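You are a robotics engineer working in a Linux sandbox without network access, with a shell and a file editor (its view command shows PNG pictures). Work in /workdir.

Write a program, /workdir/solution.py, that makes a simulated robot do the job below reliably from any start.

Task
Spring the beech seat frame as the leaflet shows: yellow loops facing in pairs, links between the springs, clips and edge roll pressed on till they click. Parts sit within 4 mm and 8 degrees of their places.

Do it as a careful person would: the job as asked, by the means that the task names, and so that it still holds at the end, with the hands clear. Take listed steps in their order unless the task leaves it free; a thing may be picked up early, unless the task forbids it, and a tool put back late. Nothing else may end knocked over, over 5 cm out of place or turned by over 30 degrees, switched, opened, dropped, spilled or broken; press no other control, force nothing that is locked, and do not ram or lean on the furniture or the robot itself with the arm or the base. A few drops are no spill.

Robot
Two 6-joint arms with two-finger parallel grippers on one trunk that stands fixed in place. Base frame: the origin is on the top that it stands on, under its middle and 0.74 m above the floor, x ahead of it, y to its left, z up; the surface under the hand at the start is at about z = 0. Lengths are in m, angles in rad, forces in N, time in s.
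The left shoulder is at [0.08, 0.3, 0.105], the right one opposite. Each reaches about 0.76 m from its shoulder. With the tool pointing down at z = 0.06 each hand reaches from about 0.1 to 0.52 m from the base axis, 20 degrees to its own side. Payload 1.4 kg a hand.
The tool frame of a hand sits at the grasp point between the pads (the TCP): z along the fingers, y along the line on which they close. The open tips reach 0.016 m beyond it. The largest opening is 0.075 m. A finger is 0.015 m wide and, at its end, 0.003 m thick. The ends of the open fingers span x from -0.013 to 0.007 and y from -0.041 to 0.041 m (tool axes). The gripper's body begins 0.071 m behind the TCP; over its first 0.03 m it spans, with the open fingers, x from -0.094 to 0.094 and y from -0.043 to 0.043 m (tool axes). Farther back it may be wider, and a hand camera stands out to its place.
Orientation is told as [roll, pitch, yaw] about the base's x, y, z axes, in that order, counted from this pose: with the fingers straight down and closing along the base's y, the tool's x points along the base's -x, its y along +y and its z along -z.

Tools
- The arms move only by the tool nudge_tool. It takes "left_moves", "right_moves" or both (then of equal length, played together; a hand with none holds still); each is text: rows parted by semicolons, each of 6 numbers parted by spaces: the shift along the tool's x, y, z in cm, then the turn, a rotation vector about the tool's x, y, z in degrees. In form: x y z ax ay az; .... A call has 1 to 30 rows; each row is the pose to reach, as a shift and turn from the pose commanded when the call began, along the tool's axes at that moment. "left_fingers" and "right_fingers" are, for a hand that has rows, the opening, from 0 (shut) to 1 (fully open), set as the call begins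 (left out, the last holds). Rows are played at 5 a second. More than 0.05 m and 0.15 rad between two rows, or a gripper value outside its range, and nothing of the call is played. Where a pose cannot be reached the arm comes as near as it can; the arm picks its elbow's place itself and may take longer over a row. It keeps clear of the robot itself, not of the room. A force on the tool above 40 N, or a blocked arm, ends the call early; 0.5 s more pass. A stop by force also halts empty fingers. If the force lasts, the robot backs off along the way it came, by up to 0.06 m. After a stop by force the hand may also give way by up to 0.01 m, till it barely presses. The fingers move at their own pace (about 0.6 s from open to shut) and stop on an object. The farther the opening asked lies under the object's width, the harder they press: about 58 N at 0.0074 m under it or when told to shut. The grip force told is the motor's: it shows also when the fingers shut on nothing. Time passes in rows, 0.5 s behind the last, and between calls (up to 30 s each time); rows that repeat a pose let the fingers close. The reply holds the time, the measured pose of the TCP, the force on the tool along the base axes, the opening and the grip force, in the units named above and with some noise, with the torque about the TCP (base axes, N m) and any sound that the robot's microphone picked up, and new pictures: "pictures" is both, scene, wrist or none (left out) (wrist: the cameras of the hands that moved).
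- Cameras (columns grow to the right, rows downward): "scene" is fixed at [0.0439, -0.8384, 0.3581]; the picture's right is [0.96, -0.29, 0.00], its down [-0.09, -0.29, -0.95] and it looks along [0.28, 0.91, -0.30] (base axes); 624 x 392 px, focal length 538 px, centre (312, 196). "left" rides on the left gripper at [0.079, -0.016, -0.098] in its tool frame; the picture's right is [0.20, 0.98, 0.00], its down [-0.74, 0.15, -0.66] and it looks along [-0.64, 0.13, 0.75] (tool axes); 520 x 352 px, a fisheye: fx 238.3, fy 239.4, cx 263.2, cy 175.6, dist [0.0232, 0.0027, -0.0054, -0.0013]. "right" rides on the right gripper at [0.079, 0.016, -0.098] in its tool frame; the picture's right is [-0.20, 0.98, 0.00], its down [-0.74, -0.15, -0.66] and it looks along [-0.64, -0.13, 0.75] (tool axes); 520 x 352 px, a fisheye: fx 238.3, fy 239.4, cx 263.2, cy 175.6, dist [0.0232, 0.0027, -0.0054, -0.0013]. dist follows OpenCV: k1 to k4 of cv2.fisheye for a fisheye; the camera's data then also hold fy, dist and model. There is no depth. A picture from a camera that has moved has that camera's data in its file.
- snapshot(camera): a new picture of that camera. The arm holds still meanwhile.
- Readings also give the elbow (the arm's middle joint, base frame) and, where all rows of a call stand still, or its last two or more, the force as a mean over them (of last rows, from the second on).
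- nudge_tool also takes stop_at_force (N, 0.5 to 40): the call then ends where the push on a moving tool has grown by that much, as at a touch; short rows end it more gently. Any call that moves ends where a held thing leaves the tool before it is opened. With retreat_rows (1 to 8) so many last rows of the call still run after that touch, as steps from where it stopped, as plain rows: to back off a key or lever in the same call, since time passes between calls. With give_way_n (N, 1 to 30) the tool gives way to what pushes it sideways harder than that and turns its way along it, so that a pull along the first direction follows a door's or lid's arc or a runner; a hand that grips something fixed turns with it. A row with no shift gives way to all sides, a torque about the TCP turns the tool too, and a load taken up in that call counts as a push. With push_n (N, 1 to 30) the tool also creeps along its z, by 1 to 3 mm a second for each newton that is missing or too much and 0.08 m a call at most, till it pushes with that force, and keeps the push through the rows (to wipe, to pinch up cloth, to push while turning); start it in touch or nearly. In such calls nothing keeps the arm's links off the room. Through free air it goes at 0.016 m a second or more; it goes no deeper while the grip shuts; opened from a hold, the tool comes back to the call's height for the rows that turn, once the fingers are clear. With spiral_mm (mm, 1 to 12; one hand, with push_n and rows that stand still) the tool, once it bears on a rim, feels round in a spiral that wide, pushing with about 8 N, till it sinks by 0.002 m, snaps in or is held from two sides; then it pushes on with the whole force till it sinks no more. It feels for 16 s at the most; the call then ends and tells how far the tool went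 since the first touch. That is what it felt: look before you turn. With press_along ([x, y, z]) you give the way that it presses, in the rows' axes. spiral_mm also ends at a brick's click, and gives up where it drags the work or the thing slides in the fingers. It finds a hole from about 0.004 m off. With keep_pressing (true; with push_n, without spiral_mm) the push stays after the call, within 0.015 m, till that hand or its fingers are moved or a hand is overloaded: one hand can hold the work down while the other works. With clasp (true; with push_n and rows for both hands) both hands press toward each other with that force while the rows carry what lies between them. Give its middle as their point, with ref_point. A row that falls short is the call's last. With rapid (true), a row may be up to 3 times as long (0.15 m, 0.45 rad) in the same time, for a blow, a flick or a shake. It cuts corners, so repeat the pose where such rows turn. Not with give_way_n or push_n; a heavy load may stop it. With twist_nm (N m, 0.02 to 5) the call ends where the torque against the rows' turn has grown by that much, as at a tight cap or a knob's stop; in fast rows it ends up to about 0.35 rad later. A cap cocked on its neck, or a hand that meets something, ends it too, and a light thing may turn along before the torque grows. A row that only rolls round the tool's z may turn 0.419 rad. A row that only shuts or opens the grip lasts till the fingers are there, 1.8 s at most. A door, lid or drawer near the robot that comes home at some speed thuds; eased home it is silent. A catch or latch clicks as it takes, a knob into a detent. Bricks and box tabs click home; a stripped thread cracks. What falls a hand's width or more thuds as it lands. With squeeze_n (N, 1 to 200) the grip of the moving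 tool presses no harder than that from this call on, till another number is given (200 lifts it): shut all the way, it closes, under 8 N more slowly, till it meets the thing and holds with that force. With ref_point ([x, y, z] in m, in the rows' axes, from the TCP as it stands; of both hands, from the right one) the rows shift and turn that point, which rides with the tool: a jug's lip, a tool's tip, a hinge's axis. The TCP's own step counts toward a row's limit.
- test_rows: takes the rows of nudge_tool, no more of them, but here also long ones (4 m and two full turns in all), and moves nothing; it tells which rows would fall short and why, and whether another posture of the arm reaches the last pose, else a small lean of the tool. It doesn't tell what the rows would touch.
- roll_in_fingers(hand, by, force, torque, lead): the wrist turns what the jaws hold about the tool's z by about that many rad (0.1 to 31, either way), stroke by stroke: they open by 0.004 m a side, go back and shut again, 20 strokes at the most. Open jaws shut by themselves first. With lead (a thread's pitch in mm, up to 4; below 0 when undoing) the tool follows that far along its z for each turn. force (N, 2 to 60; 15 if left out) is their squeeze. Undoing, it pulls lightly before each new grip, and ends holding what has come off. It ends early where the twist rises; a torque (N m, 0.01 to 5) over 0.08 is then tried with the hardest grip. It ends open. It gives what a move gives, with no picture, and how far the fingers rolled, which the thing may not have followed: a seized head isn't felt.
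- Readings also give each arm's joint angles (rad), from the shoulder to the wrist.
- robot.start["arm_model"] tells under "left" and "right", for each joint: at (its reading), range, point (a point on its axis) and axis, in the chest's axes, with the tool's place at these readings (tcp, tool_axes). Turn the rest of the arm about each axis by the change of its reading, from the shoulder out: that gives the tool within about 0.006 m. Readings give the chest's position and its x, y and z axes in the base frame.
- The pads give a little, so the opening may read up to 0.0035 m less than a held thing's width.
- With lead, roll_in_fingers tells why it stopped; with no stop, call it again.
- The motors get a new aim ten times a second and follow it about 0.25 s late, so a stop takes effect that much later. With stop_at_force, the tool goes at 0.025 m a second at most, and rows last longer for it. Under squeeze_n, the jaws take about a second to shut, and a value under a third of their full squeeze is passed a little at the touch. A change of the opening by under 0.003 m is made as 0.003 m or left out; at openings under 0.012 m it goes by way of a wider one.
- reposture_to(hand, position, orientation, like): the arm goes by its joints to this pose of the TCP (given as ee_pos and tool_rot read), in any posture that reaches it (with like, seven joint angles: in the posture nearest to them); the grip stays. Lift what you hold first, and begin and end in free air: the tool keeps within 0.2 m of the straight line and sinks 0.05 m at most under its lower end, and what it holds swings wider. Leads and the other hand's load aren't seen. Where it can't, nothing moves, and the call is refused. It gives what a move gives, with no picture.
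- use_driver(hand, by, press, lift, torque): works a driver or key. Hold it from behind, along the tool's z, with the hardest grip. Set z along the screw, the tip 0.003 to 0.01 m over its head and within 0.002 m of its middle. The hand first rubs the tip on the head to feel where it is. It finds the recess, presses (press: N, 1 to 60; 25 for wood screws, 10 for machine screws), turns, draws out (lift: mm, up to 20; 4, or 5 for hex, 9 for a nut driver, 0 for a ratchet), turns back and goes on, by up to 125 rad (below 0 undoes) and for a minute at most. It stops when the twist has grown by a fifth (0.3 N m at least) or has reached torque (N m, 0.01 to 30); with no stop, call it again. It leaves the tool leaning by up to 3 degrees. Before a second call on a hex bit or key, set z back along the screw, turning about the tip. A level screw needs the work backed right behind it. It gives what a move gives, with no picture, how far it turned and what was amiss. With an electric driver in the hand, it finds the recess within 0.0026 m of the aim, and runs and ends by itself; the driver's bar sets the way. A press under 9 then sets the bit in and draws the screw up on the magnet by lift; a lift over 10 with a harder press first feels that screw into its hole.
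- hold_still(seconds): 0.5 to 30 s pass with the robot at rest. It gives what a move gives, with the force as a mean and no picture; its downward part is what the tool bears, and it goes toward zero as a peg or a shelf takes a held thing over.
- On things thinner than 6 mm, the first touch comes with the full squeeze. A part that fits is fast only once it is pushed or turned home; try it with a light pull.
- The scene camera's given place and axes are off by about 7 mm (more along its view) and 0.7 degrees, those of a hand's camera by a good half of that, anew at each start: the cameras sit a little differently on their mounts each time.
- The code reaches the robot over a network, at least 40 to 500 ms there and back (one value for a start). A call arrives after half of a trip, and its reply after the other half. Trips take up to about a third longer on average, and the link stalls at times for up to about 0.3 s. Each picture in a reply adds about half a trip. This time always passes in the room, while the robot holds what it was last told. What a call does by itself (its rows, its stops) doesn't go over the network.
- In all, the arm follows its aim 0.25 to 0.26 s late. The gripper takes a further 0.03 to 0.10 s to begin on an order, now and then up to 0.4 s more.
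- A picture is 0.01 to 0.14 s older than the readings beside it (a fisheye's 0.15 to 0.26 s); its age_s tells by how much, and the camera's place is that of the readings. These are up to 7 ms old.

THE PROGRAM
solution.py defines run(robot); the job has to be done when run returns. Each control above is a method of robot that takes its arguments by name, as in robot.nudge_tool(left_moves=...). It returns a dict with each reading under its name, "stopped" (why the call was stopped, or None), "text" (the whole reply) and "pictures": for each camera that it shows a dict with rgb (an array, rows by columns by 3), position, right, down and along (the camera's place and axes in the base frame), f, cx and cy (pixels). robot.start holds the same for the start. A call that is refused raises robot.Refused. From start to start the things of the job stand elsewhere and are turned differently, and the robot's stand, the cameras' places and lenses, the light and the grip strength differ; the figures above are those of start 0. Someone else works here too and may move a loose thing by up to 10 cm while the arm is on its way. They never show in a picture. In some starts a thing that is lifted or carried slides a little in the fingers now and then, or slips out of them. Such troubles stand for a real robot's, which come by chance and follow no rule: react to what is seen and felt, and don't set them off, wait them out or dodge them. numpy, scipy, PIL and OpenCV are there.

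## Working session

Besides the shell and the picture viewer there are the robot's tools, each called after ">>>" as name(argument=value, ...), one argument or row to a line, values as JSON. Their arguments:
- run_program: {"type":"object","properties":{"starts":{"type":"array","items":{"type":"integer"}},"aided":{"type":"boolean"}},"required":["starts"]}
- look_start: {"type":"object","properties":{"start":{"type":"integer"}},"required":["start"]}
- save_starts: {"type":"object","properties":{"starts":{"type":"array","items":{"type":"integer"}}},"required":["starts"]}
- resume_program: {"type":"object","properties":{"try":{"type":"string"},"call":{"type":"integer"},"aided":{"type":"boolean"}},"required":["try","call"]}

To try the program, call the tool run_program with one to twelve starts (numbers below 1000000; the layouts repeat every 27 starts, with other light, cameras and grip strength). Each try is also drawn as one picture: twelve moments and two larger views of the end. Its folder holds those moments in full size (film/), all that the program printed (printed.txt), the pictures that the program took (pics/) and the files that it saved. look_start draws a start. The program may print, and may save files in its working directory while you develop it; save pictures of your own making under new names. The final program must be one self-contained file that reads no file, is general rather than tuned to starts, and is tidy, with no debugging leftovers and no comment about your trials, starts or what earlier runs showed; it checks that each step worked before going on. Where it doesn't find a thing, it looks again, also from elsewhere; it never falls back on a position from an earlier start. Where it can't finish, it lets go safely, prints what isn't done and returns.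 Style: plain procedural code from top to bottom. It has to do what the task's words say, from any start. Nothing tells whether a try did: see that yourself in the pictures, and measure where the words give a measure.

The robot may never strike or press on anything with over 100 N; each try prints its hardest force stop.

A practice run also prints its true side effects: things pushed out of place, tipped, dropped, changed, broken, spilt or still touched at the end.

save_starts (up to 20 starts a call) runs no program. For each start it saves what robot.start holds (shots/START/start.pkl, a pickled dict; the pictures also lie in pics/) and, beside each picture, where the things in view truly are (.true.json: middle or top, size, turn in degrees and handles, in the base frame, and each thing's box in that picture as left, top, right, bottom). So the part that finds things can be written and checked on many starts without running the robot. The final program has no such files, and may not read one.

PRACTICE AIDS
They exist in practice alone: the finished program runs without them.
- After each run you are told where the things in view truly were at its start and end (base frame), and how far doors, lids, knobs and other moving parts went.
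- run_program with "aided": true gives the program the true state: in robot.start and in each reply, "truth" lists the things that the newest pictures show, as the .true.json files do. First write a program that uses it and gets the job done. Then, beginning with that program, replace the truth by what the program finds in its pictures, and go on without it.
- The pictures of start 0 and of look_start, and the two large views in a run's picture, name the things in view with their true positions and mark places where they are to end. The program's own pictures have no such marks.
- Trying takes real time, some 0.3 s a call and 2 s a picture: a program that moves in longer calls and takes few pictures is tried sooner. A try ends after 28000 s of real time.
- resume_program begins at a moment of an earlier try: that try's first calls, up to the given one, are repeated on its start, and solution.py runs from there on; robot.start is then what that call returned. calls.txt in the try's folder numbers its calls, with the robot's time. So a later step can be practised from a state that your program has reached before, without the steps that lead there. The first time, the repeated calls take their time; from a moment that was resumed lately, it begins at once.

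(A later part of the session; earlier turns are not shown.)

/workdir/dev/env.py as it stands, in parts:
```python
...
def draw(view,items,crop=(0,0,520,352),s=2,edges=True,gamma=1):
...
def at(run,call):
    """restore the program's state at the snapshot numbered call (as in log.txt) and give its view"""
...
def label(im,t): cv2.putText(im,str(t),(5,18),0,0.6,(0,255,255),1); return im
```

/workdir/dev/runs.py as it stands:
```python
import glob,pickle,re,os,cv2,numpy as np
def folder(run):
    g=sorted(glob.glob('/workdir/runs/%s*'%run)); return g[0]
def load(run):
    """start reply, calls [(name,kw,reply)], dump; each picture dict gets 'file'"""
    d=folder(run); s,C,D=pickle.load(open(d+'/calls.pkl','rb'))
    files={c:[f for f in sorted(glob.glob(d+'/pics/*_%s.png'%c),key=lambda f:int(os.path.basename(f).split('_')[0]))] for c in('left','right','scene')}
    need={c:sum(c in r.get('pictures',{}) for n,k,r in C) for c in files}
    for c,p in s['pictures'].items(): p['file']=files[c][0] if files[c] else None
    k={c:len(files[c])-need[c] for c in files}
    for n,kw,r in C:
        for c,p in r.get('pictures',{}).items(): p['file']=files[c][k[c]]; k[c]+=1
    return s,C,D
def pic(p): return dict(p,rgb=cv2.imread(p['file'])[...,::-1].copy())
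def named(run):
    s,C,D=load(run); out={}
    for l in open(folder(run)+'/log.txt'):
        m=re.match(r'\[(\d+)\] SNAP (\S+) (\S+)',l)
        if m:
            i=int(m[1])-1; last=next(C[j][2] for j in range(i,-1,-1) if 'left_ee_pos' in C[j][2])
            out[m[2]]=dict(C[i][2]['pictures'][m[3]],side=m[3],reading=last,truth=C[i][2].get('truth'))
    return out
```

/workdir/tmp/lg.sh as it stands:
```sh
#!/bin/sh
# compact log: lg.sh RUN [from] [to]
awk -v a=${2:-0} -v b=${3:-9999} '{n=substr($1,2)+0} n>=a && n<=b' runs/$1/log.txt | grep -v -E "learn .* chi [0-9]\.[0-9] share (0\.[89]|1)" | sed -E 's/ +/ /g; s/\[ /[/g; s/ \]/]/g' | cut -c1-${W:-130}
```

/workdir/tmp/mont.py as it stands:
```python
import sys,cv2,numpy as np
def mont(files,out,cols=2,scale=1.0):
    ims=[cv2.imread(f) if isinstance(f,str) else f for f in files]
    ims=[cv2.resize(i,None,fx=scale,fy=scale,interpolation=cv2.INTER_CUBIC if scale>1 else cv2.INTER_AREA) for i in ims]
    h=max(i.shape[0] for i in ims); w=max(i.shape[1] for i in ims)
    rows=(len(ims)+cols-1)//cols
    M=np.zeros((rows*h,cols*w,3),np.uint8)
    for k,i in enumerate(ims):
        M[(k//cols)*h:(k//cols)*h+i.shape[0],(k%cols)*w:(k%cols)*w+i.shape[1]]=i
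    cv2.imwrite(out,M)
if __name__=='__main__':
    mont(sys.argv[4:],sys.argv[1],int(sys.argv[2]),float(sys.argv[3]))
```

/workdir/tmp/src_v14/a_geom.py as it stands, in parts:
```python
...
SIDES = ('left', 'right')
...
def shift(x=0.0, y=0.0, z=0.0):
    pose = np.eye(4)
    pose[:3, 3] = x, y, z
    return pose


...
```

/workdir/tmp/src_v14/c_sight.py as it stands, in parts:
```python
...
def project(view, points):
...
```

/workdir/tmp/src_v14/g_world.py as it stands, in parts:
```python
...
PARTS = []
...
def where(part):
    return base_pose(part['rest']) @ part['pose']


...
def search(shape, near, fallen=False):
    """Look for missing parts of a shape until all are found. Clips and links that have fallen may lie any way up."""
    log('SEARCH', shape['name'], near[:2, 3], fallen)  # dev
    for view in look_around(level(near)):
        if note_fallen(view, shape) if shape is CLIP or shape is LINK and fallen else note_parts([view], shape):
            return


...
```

```bash
cd /workdir; W=200 sh tmp/lg.sh 053_start4 262 296; echo; W=200 sh tmp/lg.sh 053_start1 44 70; echo;  W=200 sh tmp/lg.sh 053_start13 392 425
```

```text
[265] held (0.77, 20, [0.9, -0.5, 0.6, 1.4, 6.6, -1.3]) (0.89, 24, [-0.3, -0.2, 2.9, 1.5, 1.2, -1.4])
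[265] ALIGN depth -32.4 [1.7 0.3 46.4 4.3 -5.7 -1.2] [0. 0.]
[267] held (0.81, 21, [1.0, -0.4, 0.5, 1.1, 2.3, -1.1])
[267] ALIGN depth -4.3 [0.1 -0.7 18.3 15.1 1.5 1.2] [0. 0.]
[269] held (0.73, 19, [1.0, -0.5, 0.5, 1.3, 1.8, -1.1]) (0.89, 25, [-0.8, -0.1, 4.2, -1.7, -34.2, -0.2])
[269] ALIGN depth -4.3 [-0.7 -0.9 18.3 12.2 3.3 4.5] [0.4 0.1]
[271] held (0.77, 20, [1.0, -0.5, 0.6, 1.2, 3.8, -1.1]) (0.93, 26, [-0.7, -0.1, 4.0, -1.7, -33.9, -0.2])
[271] ALIGN depth -4.1 [-0.6 -0.8 18.1 10. 15.2 3.] [0.9 -0.3]
[273] held (0.69, 18, [1.0, -0.5, 0.5, 1.0, 3.8, -1.1]) (0.93, 26, [-0.6, -0.1, 3.9, -2.0, -35.4, -0.0])
[273] ALIGN depth -4.1 [-1. -0.3 18.1 8.8 9.4 5.] [1.3 -0.7]
[275] held (0.73, 19, [1.0, -0.5, 0.6, 1.0, 4.3, -1.0]) (0.93, 26, [-0.5, -0.1, 3.8, -2.5, -37.6, -0.0])
[275] ALIGN depth -4.0 [-1.2 -0.3 18. 9. 6.5 3.2] [1.4 -1.3]
[277] held (0.77, 20, [1.0, -0.5, 0.5, 1.0, 2.7, -1.0]) (0.93, 26, [-0.7, -0.1, 3.9, -1.9, -29.9, -0.2])
[277] ALIGN depth -4.0 [-0.5 0.3 18. 11.8 17.6 1.8] [1.6 -0.8]
[280] held (0.56, 15, [1.1, -0.4, 0.5, 0.9, 2.7, -0.8]) (0.89, 25, [-0.8, -0.2, 4.4, -0.7, -38.0, -0.1])
[280] ALIGN depth -31.9 [0.4 -0.3 45.9 -0.4 3. -3.4] [0. 0.]
[280] RSS ['227380', '167676']
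[282] held (0.77, 20, [1.0, -0.5, 0.5, 1.0, 3.1, -0.8]) (0.93, 26, [-0.6, -0.2, 3.9, -1.3, -35.1, -0.4])
[282] ALIGN depth -4.3 [-0.1 -0.1 18.3 17.7 5.6 4.7] [0. 0.]
[284] held (0.69, 18, [1.0, -0.5, 0.5, 1.1, 2.9, -1.0]) (0.93, 26, [-0.6, -0.2, 3.8, -1.9, -32.9, -0.5])
[284] ALIGN depth -4.3 [0.2 0.2 18.3 18. 7.8 2.1] [0.1 -0.]
[286] held (0.73, 19, [1.0, -0.5, 0.6, 1.3, 3.7, -1.2]) (0.93, 26, [-0.7, -0.1, 4.0, -1.7, -36.9, -0.8])
[286] ALIGN depth -4.1 [-0.5 0.3 18.1 19.7 10.4 3.2] [-0.1 0.1]
[288] held (0.69, 18, [1.0, -0.5, 0.5, 1.1, 3.4, -1.0]) (0.93, 26, [-0.7, -0.1, 4.0, -1.8, -36.2, -0.0])
[288] ALIGN depth -4.3 [-0. 0.9 18.3 18.8 7. 4.4] [-0.3 -0.2]
[290] held (0.73, 19, [1.0, -0.5, 0.6, 1.3, 4.0, -1.1]) (0.89, 25, [-0.7, -0.1, 4.1, -1.7, -39.2, 0.1])
[290] ALIGN depth -4.1 [-1.1 0.3 18.1 20.2 8.7 0.4] [-0.8 -0.1]
[292] held (0.73, 19, [1.0, -0.5, 0.5, 1.1, 2.6, -1.1]) (0.89, 25, [-0.6, -0.1, 4.1, -3.0, -42.0, 0.4])
[292] ALIGN depth -4.2 [-0.9 0.4 18.2 22.6 13.8 6.3] [-1. 0.5]
[293] LOST clip [0.3696 0.2433 0.0857] 0.0148
[296] SEARCH clip [0.3696 0.2433] True

[45] sure spring [0.426 0.614 0.016] 1 0.88 0.95
[45] sure spring [0.548 0.601 -0.063] 2 0.69 0.91
[45] sure spring [0.31 0.574 -0.511] 1 0.6 0.98
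[45] ===== spring left cost 0.0 True width 0.0285 lean -0 at [-0. 0.] [0.132 0.561 -0.479] [-0.093 0.] 
[47] track spring 0.97 191 1
[49] GRIP spring left off [-0. 0.1 0.4 -1. -3.2 2.] width 0.0278
[52] learn left chi 1.4 share 0.73 383
[52] held (0.96, 172, [-0.1, -0.1, -0.5, 1.2, -13.7, 0.3])
[52] ALIGN depth -27.7 [2.2 0.9 32.2 1.9 -15.9 0.3] [0. 0.]
[54] held (0.93, 168, [-0.3, -0.0, -0.3, 2.8, -20.7, 1.3])
[54] ALIGN depth 4.4 [-0.8 0.1 0.1 -2.1 -1.4 -3.7] [0. 0.]
[54] CENTRE [0.8 -0.1 -0.1]
[57] learn left chi 11.5 share 0.76 430
[57] relocate 0.98 197 [-1.9 0.1 0.3 -3.7 -8.8 -4.9]
[57] NOT HOME
[57] ===== spring left cost 1.0 True width 0.0285 lean -0 at [-0. 0.] [0.221 0.208 0.007] [-0.093 0.] 
[61] relocate 0.97 189 [1.7 -0.1 -0.1 1.4 -0.2 0.6]
[63] GRIP spring left off [-0.3 -0.2 0.1 3.7 0.2 0.3] width 0.0273
[66] held (0.95, 171, [1.9, -0.1, -0.4, 0.2, -19.4, 4.9])
[66] ALIGN depth -27.4 [-2. 0.7 31.9 1.8 -16.1 -4.4] [0. 0.]
[68] held (0.92, 164, [1.7, -0.1, -0.0, -0.8, -26.9, 4.9])
[68] ALIGN depth 4.4 [0.2 -0.1 0.1 -0.6 -4.3 -1.3] [0. 0.]
[68] CENTRE [-0.2 0.1 -0.1]

[392] TEXT ['stops so far: 1'] None
[393] TEXT ['stops so far: 1'] None
[394] TEXT ['stops so far: 1'] None
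[395] sure link [0.432 -0.187 -1.458] 8 0.76 0.76
[395] sure link [0.569 -0.264 1.293] 5 0.66 1.0
[395] sure link [0.479 -0.318 1.57] 6 0.61 0.85
[395] sure link [0.608 -0.133 -2.084] 9 0.49 0.94
[395] ===== link right cost 5.8 False width 0.018 lean 35 at [-0. 0.] [0.608 -0.133 1.058] [-0.062 0.] 
[396] TEXT ['stops so far: 1'] None
[397] TEXT ['stops so far: 1'] None
[398] track link 0.99 83 4
[398] tumbled? -0.60
[399] TEXT ['stops so far: 1'] None
[400] TEXT ['stops so far: 1'] None
[400] GRIP link right off [-2. -0.9 -2. 1.9 -3.6 -0.1] width 0.0168
[400] RSS ['243576', '141380']
[401] TEXT ['stops so far: 1'] None
[402] TEXT ['stops so far: 1'] None
[403] held (0.92, 44, [0.1, 0.4, 0.5, 1.3, 8.3, 2.2])
[403] NOT BARE
[404] TEXT ['stops so far: 1'] None
[405] sure link [0.477 -0.32 -1.58] 3 0.76 0.93
[405] sure link [0.429 -0.186 -1.487] 3 0.42 0.71
[406] TEXT ['stops so far: 1'] None
[407] sure link [0.481 -0.32 1.561] 4 0.9 0.9
[408] TEXT ['stops so far: 1'] None
[409] sure link [0.432 -0.184 1.661] 3 0.9 0.98
[409] SEARCH link [0.5689 -0.2638] False
[410] TEXT ['stops so far: 1'] None
[411] sure link [0.481 -0.32 1.56] 1 0.88 0.88
[412] TEXT ['stops so far: 1'] None
[413] sure link [0.432 -0.185 -1.477] 1 0.92 1.0
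[414] TEXT ['stops so far: 1'] None
[415] sure link [0.479 -0.319 -1.584] 3 0.92 0.92
[416] TEXT ['stops so far: 1'] None
[417] sure link [0.48 -0.32 1.546] 2 0.98 0.98
[417] found link [0.571 -0.264 1.268] 0.93
[417] sure link [0.571 -0.264 1.268] 0 0.93 0.98
[417] sure link [0.433 -0.184 1.649] 2 0.87 0.98
[418] TEXT ['stops so far: 1'] None
[419] sure edge roll [0.327 -0.05 2.933] 35 0.74 0.96
[419] PLACING FAILED
[419] swing tight [9.7 2.6 18.7 9.6 3. 16.2 9.3 3.4 15.3]
[420] TEXT ['stops so far: 1'] None
[421] held (1.0, 48, [0.0, 0.4, 0.6, 1.5, 2.0, 2.5])
[422] TEXT ['stops so far: 1'] None
[423] TEXT ['stops so far: 1'] None
[424] TEXT ['stops so far: 1'] None
[424] ===== link left cost 0.0 True width 0.018 lean -5 at [0. -0.] [0.146 0.165 1.015] [-0.062 0.] 
[424] swing tight [9.7 16.5 19.5 9.6 14.9 16.2 9.3 10.9 15.3]
[425] TEXT ['stops so far: 1'] None
```

```bash
cd /workdir && W=200 sh tmp/lg.sh 053_start4 255 266; cat dev/env.py | head -60; cat tmp/z6.py
```

```text
[255] held (0.59, 16, [1.1, -0.3, 0.5, 0.9, 9.8, -0.7]) (0.73, 19, [0.2, -0.2, 2.2, -0.1, 15.3, 0.4])
[255] ALIGN depth -3.0 [-0. -0.2 17. -15.8 4.1 -0.1] [0.3 -0.9]
[257] held (0.56, 15, [1.1, -0.3, 0.5, 0.9, 9.3, -0.8]) (0.7, 19, [-0.3, -0.2, 2.8, -0.9, 10.5, 0.4])
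[257] ALIGN depth -3.0 [0.6 -0.3 17. -18.4 0.4 -1.3] [0.2 -0.9]
[259] held (0.7, 19, [1.2, -0.2, 0.5, 0.8, 9.0, -0.8]) (0.81, 21, [0.0, -0.1, 2.7, -0.7, -9.5, 0.6])
[259] ALIGN depth -2.9 [-1.5 -0.1 16.9 -17.6 -3.6 1.7] [-0. -1.2]
[261] held (0.67, 18, [1.1, -0.2, 0.5, 0.8, 10.3, -0.6]) (0.77, 20, [0.0, -0.2, 2.5, 0.1, 4.6, 0.1])
[261] ALIGN depth -2.8 [-0.6 -1.5 16.8 -22.2 7.5 -5.6] [-0.2 -1.5]
[265] held (0.77, 20, [0.9, -0.5, 0.6, 1.4, 6.6, -1.3]) (0.89, 24, [-0.3, -0.2, 2.9, 1.5, 1.2, -1.4])
[265] ALIGN depth -32.4 [1.7 0.3 46.4 4.3 -5.7 -1.2] [0. 0.]
import sys,glob,pickle,os,time
sys.path.insert(0,'/workdir/dev'); sys.path.insert(0,'/workdir/tmp')
for _f in sorted(glob.glob('/workdir/src/*.py')): exec(compile(open(_f).read(),_f,'exec'))
from mont import mont
import runs
np.set_printoptions(precision=2,suppress=True,linewidth=200)
def read_pose(r,side):
    pose=shift(*r[side+'_ee_pos']); pose[:3,:3]=Rotation.from_euler('xyz',r[side+'_tool_rot']).as_matrix(); return pose@TOOL_DOWN
def old(run):
    out={}
    for n,c,r,l in pickle.load(open(f'/workdir/runs/{run}/log.pkl','rb')):
        if c!='both': out[n]=dict(r['pictures'][c],side=c,reading=l,truth=r.get('truth'))
    return out
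def draw(view,items,crop=(0,0,520,352),s=2,edges=True,gamma=1):
    im=(view['rgb'][crop[1]:crop[3],crop[0]:crop[2],::-1]/255)**gamma*255
    im=cv2.resize(im.astype(np.uint8),None,fx=s,fy=s,interpolation=cv2.INTER_CUBIC)
    for it in items:
        shape,pose=it[:2]; clear=clear_pixels(view,it[2] if len(it)>2 else ())
        P,px,n,c=edge_model(view,shape,pose,clear,True)
        if len(P)<3: continue
        o,w=find_edges(view,px,n,c,2,clear)
        for p,oo,ww in zip(px,o,w):
            u,v=np.round((p-crop[:2]+.5)*s-.5).astype(int)
            col=(0,255,0) if ww>0.3 and abs(oo)<0.5 else (0,255,255) if ww>0.3 and abs(oo)<1 else (255,0,255) if ww>0.3 else (0,0,255)
            if 0<=u<im.shape[1]-1 and 0<=v<im.shape[0]-1: im[v:v+1+(s>1.4),u:u+1+(s>1.4)]=col
    return im
def mount_of(p,width=0.075):
    M=inv(read_pose(p['reading'],p['side']))@camera_pose(p); v=make_view(p,M); v['blind']=blank(v); v['blind'][245:]=1
    X=fit([v],finger_shape(width),np.eye(4),[.004]*3+[.004]*3,reaches=(16,12,9,6,4,3,2,2),about=M)['pose']; return inv(X)@M
def start_pic(st,h): return dict(st['pictures'][h],side=h,reading=st)
def tview(p,M,T=None):
    T=read_pose(p['reading'],p['side']) if T is None else T
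    v=make_view(p,T@M); v['tool']=T; v['blind']=blind_spot(v,T,p['reading'][p['side']+'_grip_width']); return v
def shapefit(make,x,items,sig,reaches=(4,3,2,2,2,2),spread=[.004]*3+[.05]*3):
    """items: [view,pose,covers]; x in mm"""
    from scipy.spatial import cKDTree
    x=np.array(x,float); n=len(x)
    def res(v,X,x,E):
        P,px,nn,c=edge_model(v,make(x*1e-3),X,np.ones((352,520),np.uint8),True); i=cKDTree(px).query(E)[1]; return ((E-px[i])*nn[i]).sum(1)
    for reach in reaches:
        N=n+6*len(items); H=np.eye(N)*1e-9; g=np.zeros(N); R=[]
        for k,(v,X,cov) in enumerate(items):
            cl=clear_pixels(v,cov); P,px,nn,c=edge_model(v,make(x*1e-3),X,cl,True); o,w=find_edges(v,px,nn,c,reach,cl); E=(px+nn*o[:,None])[w>0.4]
            sl=slice(n+6*k,n+6*k+6); H[sl,sl]+=np.diag(1/np.array(spread)**2)
            if len(E)<10: continue
            r=res(v,X,x,E); J=np.zeros((len(r),N)); R.append(r)
            for j in range(n): d=np.eye(n)[j]*0.3; J[:,j]=(res(v,X,x+d,E)-res(v,X,x-d,E))/0.6
            for j in range(6): d=np.eye(6)[j]*(3e-4 if j<3 else 5e-3); J[:,n+6*k+j]=(res(v,X@from_vector(d),x,E)-res(v,X@from_vector(-d),x,E))/2/d[j]
            w=1/(1+(r/(reach/4))**2); H+=J.T*w@J; g-=J.T*w@r
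        H[:n,:n]+=np.diag(1/np.array(sig,float)**2); d=np.linalg.solve(H,g); x=x+d[:n]
        for k,it in enumerate(items): it[1]=it[1]@from_vector(d[n+6*k:n+6*k+6])
    print('fit',x,'+-',np.sqrt(np.diag(np.linalg.inv(H))[:n]),'res',np.median(np.abs(np.concatenate(R)))); return x
def recentre(v,X,mid,colour,rad=45):
    c=project(v,apply(X,np.array(mid))); yy,xx=np.indices((352,520))
    for _ in range(4):
        m=(v['colours'][colour]>0.6)&(np.hypot(xx-c[0],yy-c[1])<rad)&(v['blind']==0); c=np.array([xx[m].mean(),yy[m].mean()])
    import cam
    d=v['camera'][:3,:3]@cam.ray_c(dict(f=v['focal'][0],fy=v['focal'][1],cx=v['centre'][0],cy=v['centre'][1],dist=v['dist']),c)
    p=apply(X,np.array(mid)); e=v['camera'][:3,3]; return shift(*(e+d*length(p-e)-p))@X

exec(open('/workdir/dev/env.py').read())
# z6.py run:calls x y : zoomed raw crops round a place, with the known links drawn
log=lambda *a:None
ims=[]
run,cs=sys.argv[1].split(':'); x,y=map(float,sys.argv[2:4])
for c in cs.split(','):
    v=at(run,int(c)); u,w=project(v,np.array([x,y,0.01])).astype(int); u=int(np.clip(u,70,450)); w=int(np.clip(w,55,297))
    crop=(u-70,w-55,u+70,w+55)
    ims.append(label(draw(v,[(p['shape'],where(p)) for p in PARTS if p['shape'] is LINK],crop=crop,s=3),'%d%s'%(v['call'],v['side'][0])))
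mont(ims,'tmp/m.png',3,1)
```

```bash
cd /workdir && W=200 sh tmp/lg.sh 053_start4 236 255; cat > tmp/h4.py <<'EOF'
exec(open('/workdir/dev/env.py').read())
log=lambda *a:None
ims=[]
run,cs=sys.argv[1].split(':')
for c in cs.split(','):
    v=at(run,int(c)); part=next((p for p in PARTS if p['rest'] in SIDES),None)
    X=where(part) if part else v['tool']@shift(z=0.02)
    u,w=project(v,X[:3,3]).astype(int); u=int(np.clip(u,60,460)); w=int(np.clip(w,50,302))
    ims.append(label(draw(v,[(part['shape'],X)] if part else [],crop=(u-60,w-50,u+60,w+50),s=4),'%s:%s'%(run[-2:],c)))
mont(ims,'tmp/m.png',3,1)
EOF
python3 tmp/h4.py 053_start4:249,251,257,265,271,292
```

```text
[237] held (0.67, 18, [1.1, -0.4, 0.6, 1.0, 7.7, -0.7]) (0.85, 22, [-0.4, -0.2, 3.4, -0.3, -4.1, -0.0])
[237] ALIGN depth -3.1 [0.7 -0.7 17.1 10.8 -1.7 0.5] [0. -0.8]
[239] held (0.78, 21, [1.1, -0.4, 0.6, 0.8, 7.6, -0.8]) (0.93, 26, [-0.4, -0.2, 3.6, -2.9, -17.5, -0.2])
[239] ALIGN depth -3.0 [1.4 0.1 17. 9.4 -10.8 4.5] [0.5 -0.4]
[240] RSS ['227380', '167552']
[241] held (0.7, 19, [1.2, -0.5, 0.6, 1.0, 8.5, -0.7]) (0.89, 24, [-0.3, -0.2, 3.2, -1.4, -0.1, -0.4])
[241] ALIGN depth -3.0 [0.7 1.2 16.9 14.6 -11.2 1.9] [0.5 0.5]
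[243] held (0.74, 20, [1.1, -0.4, 0.6, 1.0, 7.4, -0.7]) (0.93, 25, [-0.6, -0.1, 3.8, -0.9, -20.7, 0.0])
[243] ALIGN depth -2.9 [-0.2 0.8 16.9 20.5 -17.2 -3.8] [-0.3 0.9]
[245] held (0.81, 22, [1.2, -0.4, 0.6, 1.0, 7.8, -0.7])
[245] ALIGN depth -3.0 [0.2 0.7 17. 17.5 -4.4 3.8] [-0.7 2.]
[249] held (0.74, 20, [1.1, -0.4, 0.5, 0.7, 4.0, -0.9])
[249] ALIGN depth -31.4 [-0.1 -0.5 45.4 -5.6 -2.4 -2.] [0. 0.]
[251] held (0.7, 19, [1.2, -0.3, 0.5, 0.7, 8.7, -0.4]) (0.81, 21, [0.0, -0.2, 2.5, -1.1, -9.8, 0.3])
[251] ALIGN depth -3.1 [0.8 0.4 17.1 -16.9 5.2 -3.2] [0. 0.]
[253] held (0.63, 17, [1.1, -0.3, 0.5, 0.9, 8.5, -0.8])
[253] ALIGN depth -3.1 [0.6 0.3 17.1 -13.9 1.9 0.8] [0.2 -0.5]
[255] held (0.59, 16, [1.1, -0.3, 0.5, 0.9, 9.8, -0.7]) (0.73, 19, [0.2, -0.2, 2.2, -0.1, 15.3, 0.4])
[255] ALIGN depth -3.0 [-0. -0.2 17. -15.8 4.1 -0.1] [0.3 -0.9]
```

View /workdir/tmp/m.png

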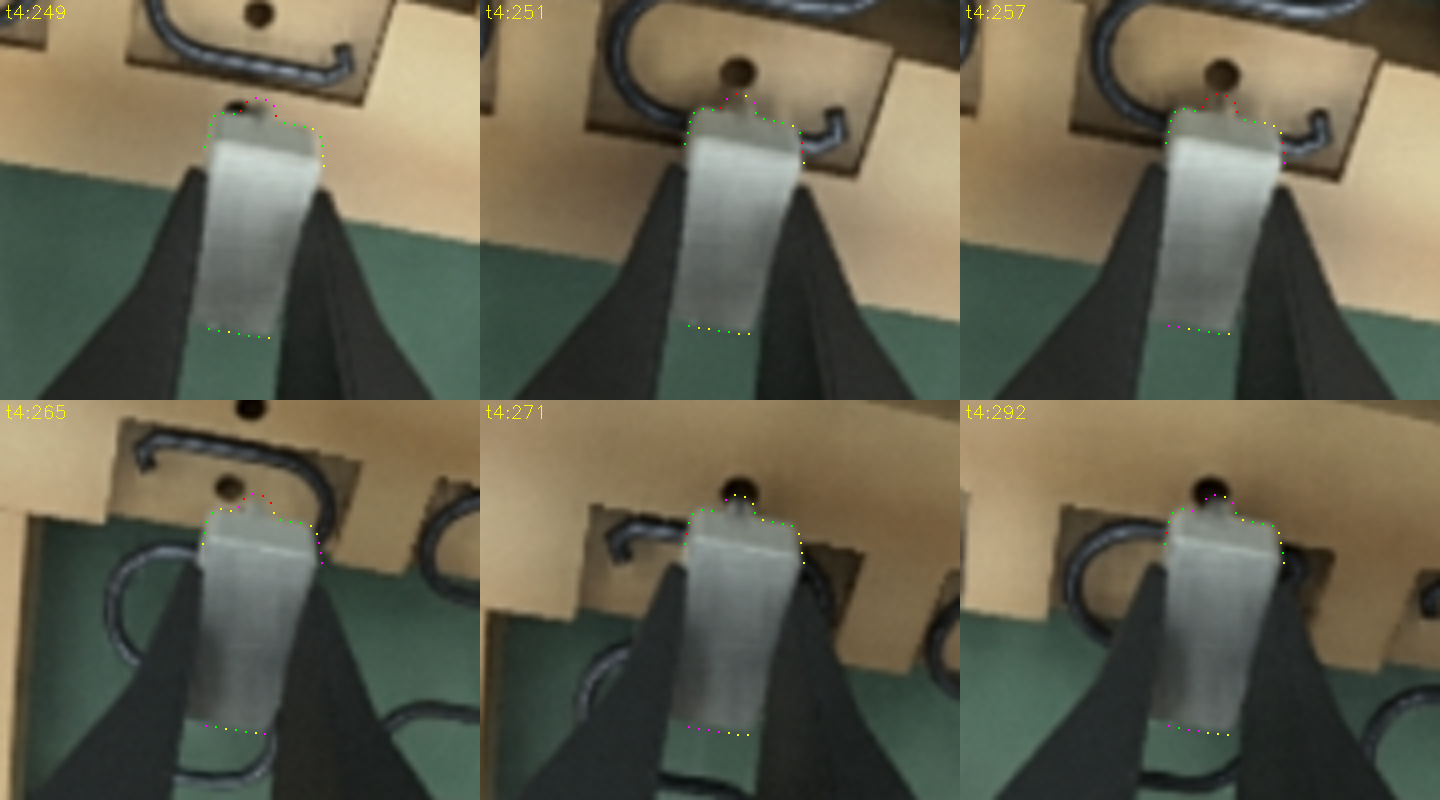

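```bash
cd /workdir && cat > tmp/sl.py <<'EOF'
import re,glob,sys,collections
import numpy as np
rows=[]; tries=collections.Counter()
for f in sorted(glob.glob('runs/04[4-9]*/log.txt')+glob.glob('runs/050*/log.txt')):
    name=None; k=0; width=None
    for l in open(f):
        if '=====' in l:
            if name: tries[name,k]+=1
            name=l.split()[2]; k=0; width=re.search(r'width (\S+)',l).group(1)
        if ' held ' in l:
            t=eval(l.split('held',1)[1].strip().replace(') (','),(')+',')
            if len(t)==2 and name=='clip': rows.append((f[5:-8],l.split()[0],width,k,t[0][0],t[0][1],t[1][0],t[1][1],t[1][2]))
        if 'ALIGN' in l: k+=1
        if 'SLID' in l: print('SLID',f[5:-8],name,width,k,t)
print(sorted(tries.items()))
print(len(rows))
for r in rows:
    if r[6]>r[4]+0.12 and r[7]>r[5]+3 and r[3]>=2: print(r)
EOF
python3 tmp/sl.py | cut -c1-220
```

```text
SLID 044_start5045 spring 0.0285 0 ((0.21, 40, [1.2, 0.7, 0.4, -38.4, 11.0, 3.5]), (0.97, 176, [0.7, -0.1, 1.2, -147.7, -7.1, 6.2]))
SLID 044_start5045 clip 0.016 0 ((0.32, 9, [-0.3, 0.4, 0.1, -1.0, -1.7, 1.1]), (0.87, 27, [-0.2, 0.1, 6.3, 3.3, 20.7, 0.5]))
SLID 045_start111 spring 0.0285 0 ((0.21, 39, [1.9, 0.7, 0.3, -24.4, 4.4, -2.4]), (0.96, 170, [2.6, 0.1, 0.4, -118.5, -52.4, 20.3]))
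SLID 046_start145 link 0.018 1 ((0.65, 34, [-0.4, 0.6, -1.1, -0.7, -14.6, 2.3]), (0.94, 51, [0.8, 0.1, -4.1, -0.2, 7.7, 3.2]))
SLID 046_start152 link 0.064 3 ((0.38, 36, [-0.7, -0.0, -0.3, 2.1, -3.3, -3.5]), (0.68, 65, [7.3, 0.3, -14.8, -4.1, -330.3, 7.4]))
SLID 046_start152 link 0.064 4 ((0.31, 30, [0.1, -0.1, 0.1, -0.4, -3.4, 0.4]), (0.74, 70, [-1.8, -0.2, 14.6, 1.4, 326.1, -2.5]))
SLID 046_start152 link 0.064 5 ((0.37, 36, [-0.4, 0.1, 0.0, 1.5, -7.8, -2.8]), (0.62, 61, [6.7, -0.2, -14.3, 0.3, -356.1, -0.2]))
SLID 046_start152 link 0.064 6 ((0.27, 26, [0.4, -0.2, -0.0, -0.1, -0.8, -0.7]), (0.79, 77, [-1.0, 0.4, 15.4, 4.1, 361.3, -4.3]))
SLID 046_start167 spring 0.0285 2 ((0.14, 22, [-0.3, 0.2, -0.5, -0.9, 3.7, 0.1]), (0.91, 149, [-1.8, 0.1, 2.0, 161.2, 13.4, -36.1]))
SLID 046_start167 spring 0.0285 0 ((0.55, 95, [2.3, -0.3, 0.8, 71.5, -26.8, -1.9]), (0.86, 152, [3.1, -0.3, 0.7, 72.9, -38.7, -10.1]))
SLID 047_start105 clip 0.016 10 ((0.32, 8, [1.0, 0.1, 0.1, -0.1, 0.9, 0.2]), (0.82, 23, [2.1, 0.0, 1.6, 0.9, 14.1, 0.1]))
SLID 049_start188 clip 0.016 0 ((0.31, 10, [1.0, -0.3, 0.1, 0.7, -0.6, -0.9]), (0.95, 36, [3.5, 0.0, 4.3, 7.4, 9.1, -0.9]))
SLID 050_start193 clip 0.032 2 ((0.03, 1, [-0.6, -0.0, -0.1, -0.0, -0.9, 0.0]), (0.81, 29, [-2.3, 0.0, -1.9, -2.2, -5.5, 2.2]))
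SLID 050_start193 link 0.018 1 ((0.6, 32, [-0.3, -0.1, -0.3, -0.3, -2.9, 0.5]), (0.89, 49, [2.1, 0.4, -6.1, -5.3, 56.8, -3.8]))
SLID 050_start198 edge 0.025 1 ((0.6, 61, [-2.9, -0.2, -1.1, -7.8, 29.7, -7.9]), (0.9, 87, [-3.7, 0.4, -5.2, -9.3, 51.9, -7.5]))Traceback (most recent call last):
  File "/workdir/tmp/sl.py", line 11, in <module>
    t=eval(l.split('held',1)[1].strip().replace(') (','),(')+',')
  File "<string>", line 1
    thing left the tool; the commanded pose is now the measured one'] stopped in row 6 (left hand): the held thing left the tool; the commanded pose is now the measured one,
                                                                   ^
SyntaxError: unterminated string literal (detected at line 1)
```

```bash
cd /workdir && sed -i "s/if ' held ' in l:/if '] held (' in l:/" tmp/sl.py && python3 tmp/sl.py | grep -v ^SLID | cut -c1-400
```

```text
[(('clip', 0), 26), (('clip', 2), 562), (('clip', 3), 125), (('clip', 4), 33), (('clip', 5), 3), (('clip', 6), 2), (('clip', 10), 1), (('clip', 13), 1), (('edge', 0), 7), (('edge', 2), 1), (('link', 0), 122), (('link', 2), 311), (('link', 3), 14), (('link', 4), 2), (('link', 7), 1), (('spring', 0), 76), (('spring', 2), 308), (('spring', 3), 17), (('spring', 4), 2), (('spring', 5), 1), (('spring', 
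130
('045_start129', '[167]', '0.016', 2, 0.6, 15, 0.77, 20, [4.4, -0.0, -5.0, 0.8, -19.1, -0.7])
('045_start129', '[169]', '0.016', 3, 0.68, 15, 1.0, 22, [-3.1, -0.5, 2.2, 2.7, 32.9, -1.3])
('045_start129', '[171]', '0.016', 4, 0.82, 18, 1.0, 22, [-2.7, -0.4, 1.8, 2.3, 25.2, -1.0])
('045_start136', '[282]', '0.016', 2, 0.62, 16, 0.81, 21, [-0.4, 0.3, 1.4, -1.7, 43.6, 2.7])
('045_start137', '[136]', '0.016', 2, 0.67, 16, 0.92, 23, [-3.0, -0.6, 2.5, 2.9, -41.6, -1.1])
('047_start105', '[207]', '0.016', 2, 0.35, 9, 0.59, 16, [-3.6, 0.1, 3.4, -0.6, 244.9, 0.4])
('047_start105', '[209]', '0.016', 3, 0.27, 7, 0.44, 12, [-3.6, -0.0, 3.6, 0.2, 256.1, 0.4])
('047_start105', '[211]', '0.016', 4, 0.12, 3, 0.46, 12, [-3.4, 0.0, 3.1, 0.8, 257.7, -0.0])
('047_start105', '[215]', '0.016', 6, 0.27, 7, 0.5, 13, [-3.2, 0.1, 2.9, -0.1, 257.3, 0.7])
('047_start105', '[220]', '0.016', 8, 0.55, 11, 0.85, 17, [-2.9, 0.4, 2.6, -0.5, 280.2, 1.6])
('047_start105', '[222]', '0.016', 9, 0.27, 7, 0.54, 14, [-3.2, -0.0, 2.9, 0.6, 250.2, 0.6])
('047_start105', '[224]', '0.016', 10, 0.32, 8, 0.82, 23, [2.1, 0.0, 1.6, 0.9, 14.1, 0.1])
('047_start137', '[134]', '0.016', 2, 0.58, 15, 1.0, 26, [-3.2, -0.6, 2.9, 3.2, -10.4, -1.0])
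('047_start137', '[222]', '0.016', 2, 0.74, 23, 0.9, 28, [-0.3, 0.4, -1.6, 0.3, -81.2, 1.3])
('047_start145', '[190]', '0.016', 3, 0.52, 12, 0.96, 22, [-4.1, 0.7, 2.3, -2.3, 234.0, 2.7])
('047_start152', '[174]', '0.016', 2, 0.61, 20, 0.75, 24, [1.1, 0.0, 1.0, -0.6, -114.5, -0.1])
('049_start188', '[150]', '0.016', 2, 0.57, 13, 0.87, 20, [-4.4, 0.0, 4.4, 0.5, -37.0, 1.0])
('049_start190', '[213]', '0.016', 2, 0.48, 16, 0.69, 22, [1.2, 0.2, -1.3, 0.3, -49.0, 1.1])
('050_start191', '[221]', '0.016', 2, 0.64, 14, 0.78, 18, [-1.8, -0.4, 0.3, 1.3, -41.1, -0.8])
('050_start192', '[194]', '0.032', 2, 0.71, 27, 0.86, 31, [-2.0, -0.0, 1.4, 0.4, 9.1, -0.6])
('050_start193', '[147]', '0.032', 2, 0.03, 1, 0.81, 29, [-2.3, 0.0, -1.9, -2.2, -5.5, 2.2])
```

```bash
cd /workdir && W=200 sh tmp/lg.sh 053_start4 216 236; for r in 052_start0 052_start3 052_start7 052_start11 053_start1 053_start13 053_start17; do echo $r; awk '/OFF \[/{print; f=3} /\] held \(/{if(f>0){print; f--}} /ALIGN/{if(f>0&&f<3)print}' runs/$r/log.txt | sed -E 's/ +/ /g' | cut -c1-150; done
```

```text
[218] SEEN 0.85 [2.2 3.3 -8.1 -16.9 15.8 -11.2]
[220] SEEN 0.82 [0.8 -0. -0.9 1.6 10.7 11.4]
[221] OFF [-5.1 -0.4 4.3 5.6 -18.6 9.6]
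[222] TAKEN 0.0148 0.0312
[233] held (0.69, 18, [1.0, -0.4, 0.4, 1.1, -0.2, -0.8]) (0.93, 25, [-1.0, -0.2, 4.6, 0.2, -40.4, 0.1])
[233] ALIGN depth -32.9 [-1.3 -0.8 46.9 0.2 -0.9 2.7] [0. 0.]
[235] held (0.74, 20, [1.1, -0.4, 0.5, 0.7, 4.8, -0.6]) (0.92, 24, [-0.5, -0.1, 3.6, -1.4, -10.5, -0.1])
[235] ALIGN depth -3.1 [-1.3 -0.1 17.1 12.7 -0.6 5.4] [0. 0.]
052_start0
[83] OFF [ -2.7 1.3 1.3 -2.8 -11. 2.9]
[95] held (0.83, 19, [-2.2, -0.1, -0.1, 0.3, -4.0, -0.1])
[95] ALIGN depth -30.2 [ 0.3 0.5 44.2 6.4 -7.7 -8.5] [0. 0.]
[97] held (1.0, 22, [-2.0, 0.0, -0.3, -0.2, -3.2, 0.4])
[97] ALIGN depth 7.9 [-1. 0.6 6.1 -5.6 3.1 3.4] [0. 0.]
[133] held (0.99, 84, [-1.1, -0.1, 0.4, -2.5, -1.0, 2.2])
[154] OFF [-0.2 0.8 1.3 0.6 -2. -1.6]
[166] held (1.0, 55, [1.7, 0.3, 1.0, 0.3, 8.2, 0.0])
[203] OFF [-1. -1.1 -0.4 -0.1 -1.1 3.6]
[215] held (0.92, 22, [-1.3, 0.4, -0.4, -1.3, -2.5, 0.6])
[215] ALIGN depth -33.1 [ 0.5 1.8 47.1 6.3 0.5 -1.8] [0. 0.]
[217] held (0.91, 21, [-1.1, 0.3, -0.3, -0.6, -1.0, 0.6])
[217] ALIGN depth 2.6 [-1. 0.3 11.4 -4.5 7.8 -3.4] [0. 0.]
[219] held (0.96, 22, [-1.1, 0.3, -0.3, -0.3, -1.0, 0.3])
052_start3
[69] OFF [ 1.1 -0.2 -0.3 -0. 4.7 -3. ]
[81] held (0.8, 20, [1.0, 0.3, -0.1, -0.8, -2.4, 0.6])
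[81] ALIGN depth -32.2 [-2.6 1. 46.2 3.4 -0.3 -2.6] [0. 0.]
[83] held (0.83, 20, [1.0, 0.3, -0.1, -0.3, -4.1, 0.6])
[83] ALIGN depth 2.7 [-0.8 0.2 11.3 -2.4 -3.8 -4.3] [0. 0.]
[85] held (0.88, 21, [1.0, 0.3, -0.1, -0.4, -4.9, 0.5])
[126] OFF [ 0.4 0.7 -0.1 -5.5 -1.4 -2.5]
[138] held (1.0, 49, [1.1, 0.1, 0.0, -0.6, -13.0, 0.6])
[168] held (0.96, 54, [-1.2, -0.2, -0.1, 0.0, -5.7, 1.7])
[187] OFF [ 0.5 -0.5 0.1 1.3 2.7 -1.2]
[199] held (0.84, 21, [1.2, 0.2, -0.1, -0.3, -2.5, 0.4])
[199] ALIGN depth -31.7 [-1. 0.8 45.7 1.2 -1.5 -2.3] [0. 0.]
[201] held (0.96, 23, [1.2, 0.2, -0.1, -0.4, -5.6, 0.5])
[201] ALIGN depth 8.0 [ 0.6 -0.1 6. -0.5 -7.9 -1.4] [0. 0.]
052_start7
[69] OFF [ 0.9 0.4 -1.2 1.5 0.8 -5.2]
[81] held (0.9, 26, [2.3, 0.3, -0.1, -0.3, -2.2, 0.6])
[81] ALIGN depth -30.2 [-1.1 -1.1 44.2 -0.6 0.6 -4.9] [0. 0.]
[83] held (0.96, 26, [2.5, 0.5, -0.1, -0.7, -4.2, 0.9])
[83] ALIGN depth 8.8 [ 0.7 0.4 5.2 -0.4 -2.7 3.8] [0. 0.]
[127] OFF [ 2. 0.2 -0.7 0.9 0.5 3.8]
[139] held (1.0, 53, [-0.8, 0.1, 0.4, -0.3, 13.5, 0.6])
[177] OFF [ -3.1 -0.9 1.6 -0.1 -11.3 5.2]
[189] held (0.76, 19, [-1.2, 0.0, -0.2, -0.0, -1.7, 0.0])
[189] ALIGN depth -34.3 [ 1.5 -0. 48.3 -2.2 -1.8 0. ] [0. 0.]
[191] held (1.0, 23, [-1.4, 0.0, -0.1, -0.0, 2.9, -0.0])
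[191] ALIGN depth 8.4 [0.2 0.1 5.6 1.3 6.8 0.8] [0. 0.]
052_start11
[83] OFF [ 1.3 0.5 -0.2 -0.6 -1.9 3.3]
[95] held (0.85, 22, [-0.1, -0.1, -0.3, 0.1, -7.1, -0.0])
[95] ALIGN depth -29.7 [ 0.6 3.5 43.7 7.1 5.3 -1.7] [0. 0.]
[97] held (0.8, 20, [0.1, -0.2, -0.1, 0.0, -2.3, -0.1]) (0.95, 21, [1.9, -0.1, -3.1, -0.6, -49.4, 0.7])
[97] ALIGN depth 4.0 [ 1.4 0.6 10. -5. -6.1 -1.1] [0. 0.]
[130] held (0.99, 84, [-0.5, 0.2, 0.4, -1.6, -0.4, 0.1])
[149] OFF [ 0.7 -0.3 0.9 2.1 -0.4 -4.3]
[161] held (1.0, 51, [1.7, -0.1, 0.6, -0.4, 4.8, -0.5])
[198] OFF [ 1.8 -0.2 -0.9 0.2 1.4 -5. ]
[210] held (0.89, 25, [1.8, 0.2, -0.1, 0.3, -4.2, 0.3])
[210] ALIGN depth -30.8 [-1.8 1.1 44.8 7.7 -3. -0.5] [0. 0.]
[212] held (1.0, 26, [1.7, 0.2, -0.1, 0.2, -5.3, -0.2])
[212] ALIGN depth 2.7 [-1.8 1.1 11.3 -4.2 1.4 -5.8] [0. 0.]
[214] held (0.96, 25, [1.7, 0.1, -0.1, 0.1, -5.2, -0.1])
053_start1
[206] OFF [ 0.3 0.3 0.1 -5. 4.7 -5.7]
[218] held (0.96, 26, [-1.7, 0.3, -0.5, -0.4, -8.0, 0.8])
[218] ALIGN depth -33.5 [ 1.2 1.7 47.5 6.1 -4.9 5.9] [0. 0.]
[220] held (0.82, 18, [-1.8, 0.2, -0.5, -0.2, -6.7, 0.3])
[220] ALIGN depth 8.0 [ 1.6 0.9 6. 2.9 -0.8 -1. ] [0. 0.]
[232] held (0.89, 24, [-0.0, 0.0, -0.2, 0.5, -3.4, 0.4])
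053_start13
[194] OFF [ 0.7 -0.4 0.2 4. 2. -0. ]
[206] held (0.75, 21, [0.7, 0.3, 0.3, -0.9, 1.8, 0.7]) (0.96, 26, [-0.9, 0.1, 3.3, 0.8, 10.2, -0.7])
[206] ALIGN depth -43.9 [ 0.6 0.3 57.9 -13.7 -2.1 -0.9] [0. 0.]
[208] held (0.72, 18, [0.7, 0.3, 0.3, -0.3, 2.9, 0.4]) (1.0, 25, [-0.9, 0.2, 3.0, -0.4, 41.8, -0.1])
[208] ALIGN depth 8.6 [-0.7 0.3 5.4 -5.5 -1.8 2.9] [0. 0.]
[220] held (0.82, 27, [0.7, 0.4, 0.1, -0.2, -9.1, 1.3]) (0.94, 30, [0.2, 0.2, 1.4, 1.4, -56.4, 0.5])
053_start17
[175] OFF [-1.8 1.5 1.1 -2.4 -1. -3.3]
[187] held (0.65, 15, [-2.5, -0.1, -0.1, -0.0, 0.1, -0.2]) (0.8, 16, [-3.8, -0.1, 1.7, 1.1, 16.5, -0.1])
[187] ALIGN depth -32.5 [-3.7 0.1 46.5 -5.6 4. 1.8] [0. 0.]
[189] held (0.62, 13, [-2.4, -0.0, -0.0, 0.2, 6.5, -0.1]) (0.95, 19, [-3.5, -0.0, 1.2, -0.2, 49.2, -0.3])
[189] ALIGN depth 7.5 [ 1.7 0. 6.5 0.5 -10.8 0.3] [0. 0.]
[203] held (0.97, 28, [0.2, -0.1, 0.2, -0.0, 2.5, 0.1])
```

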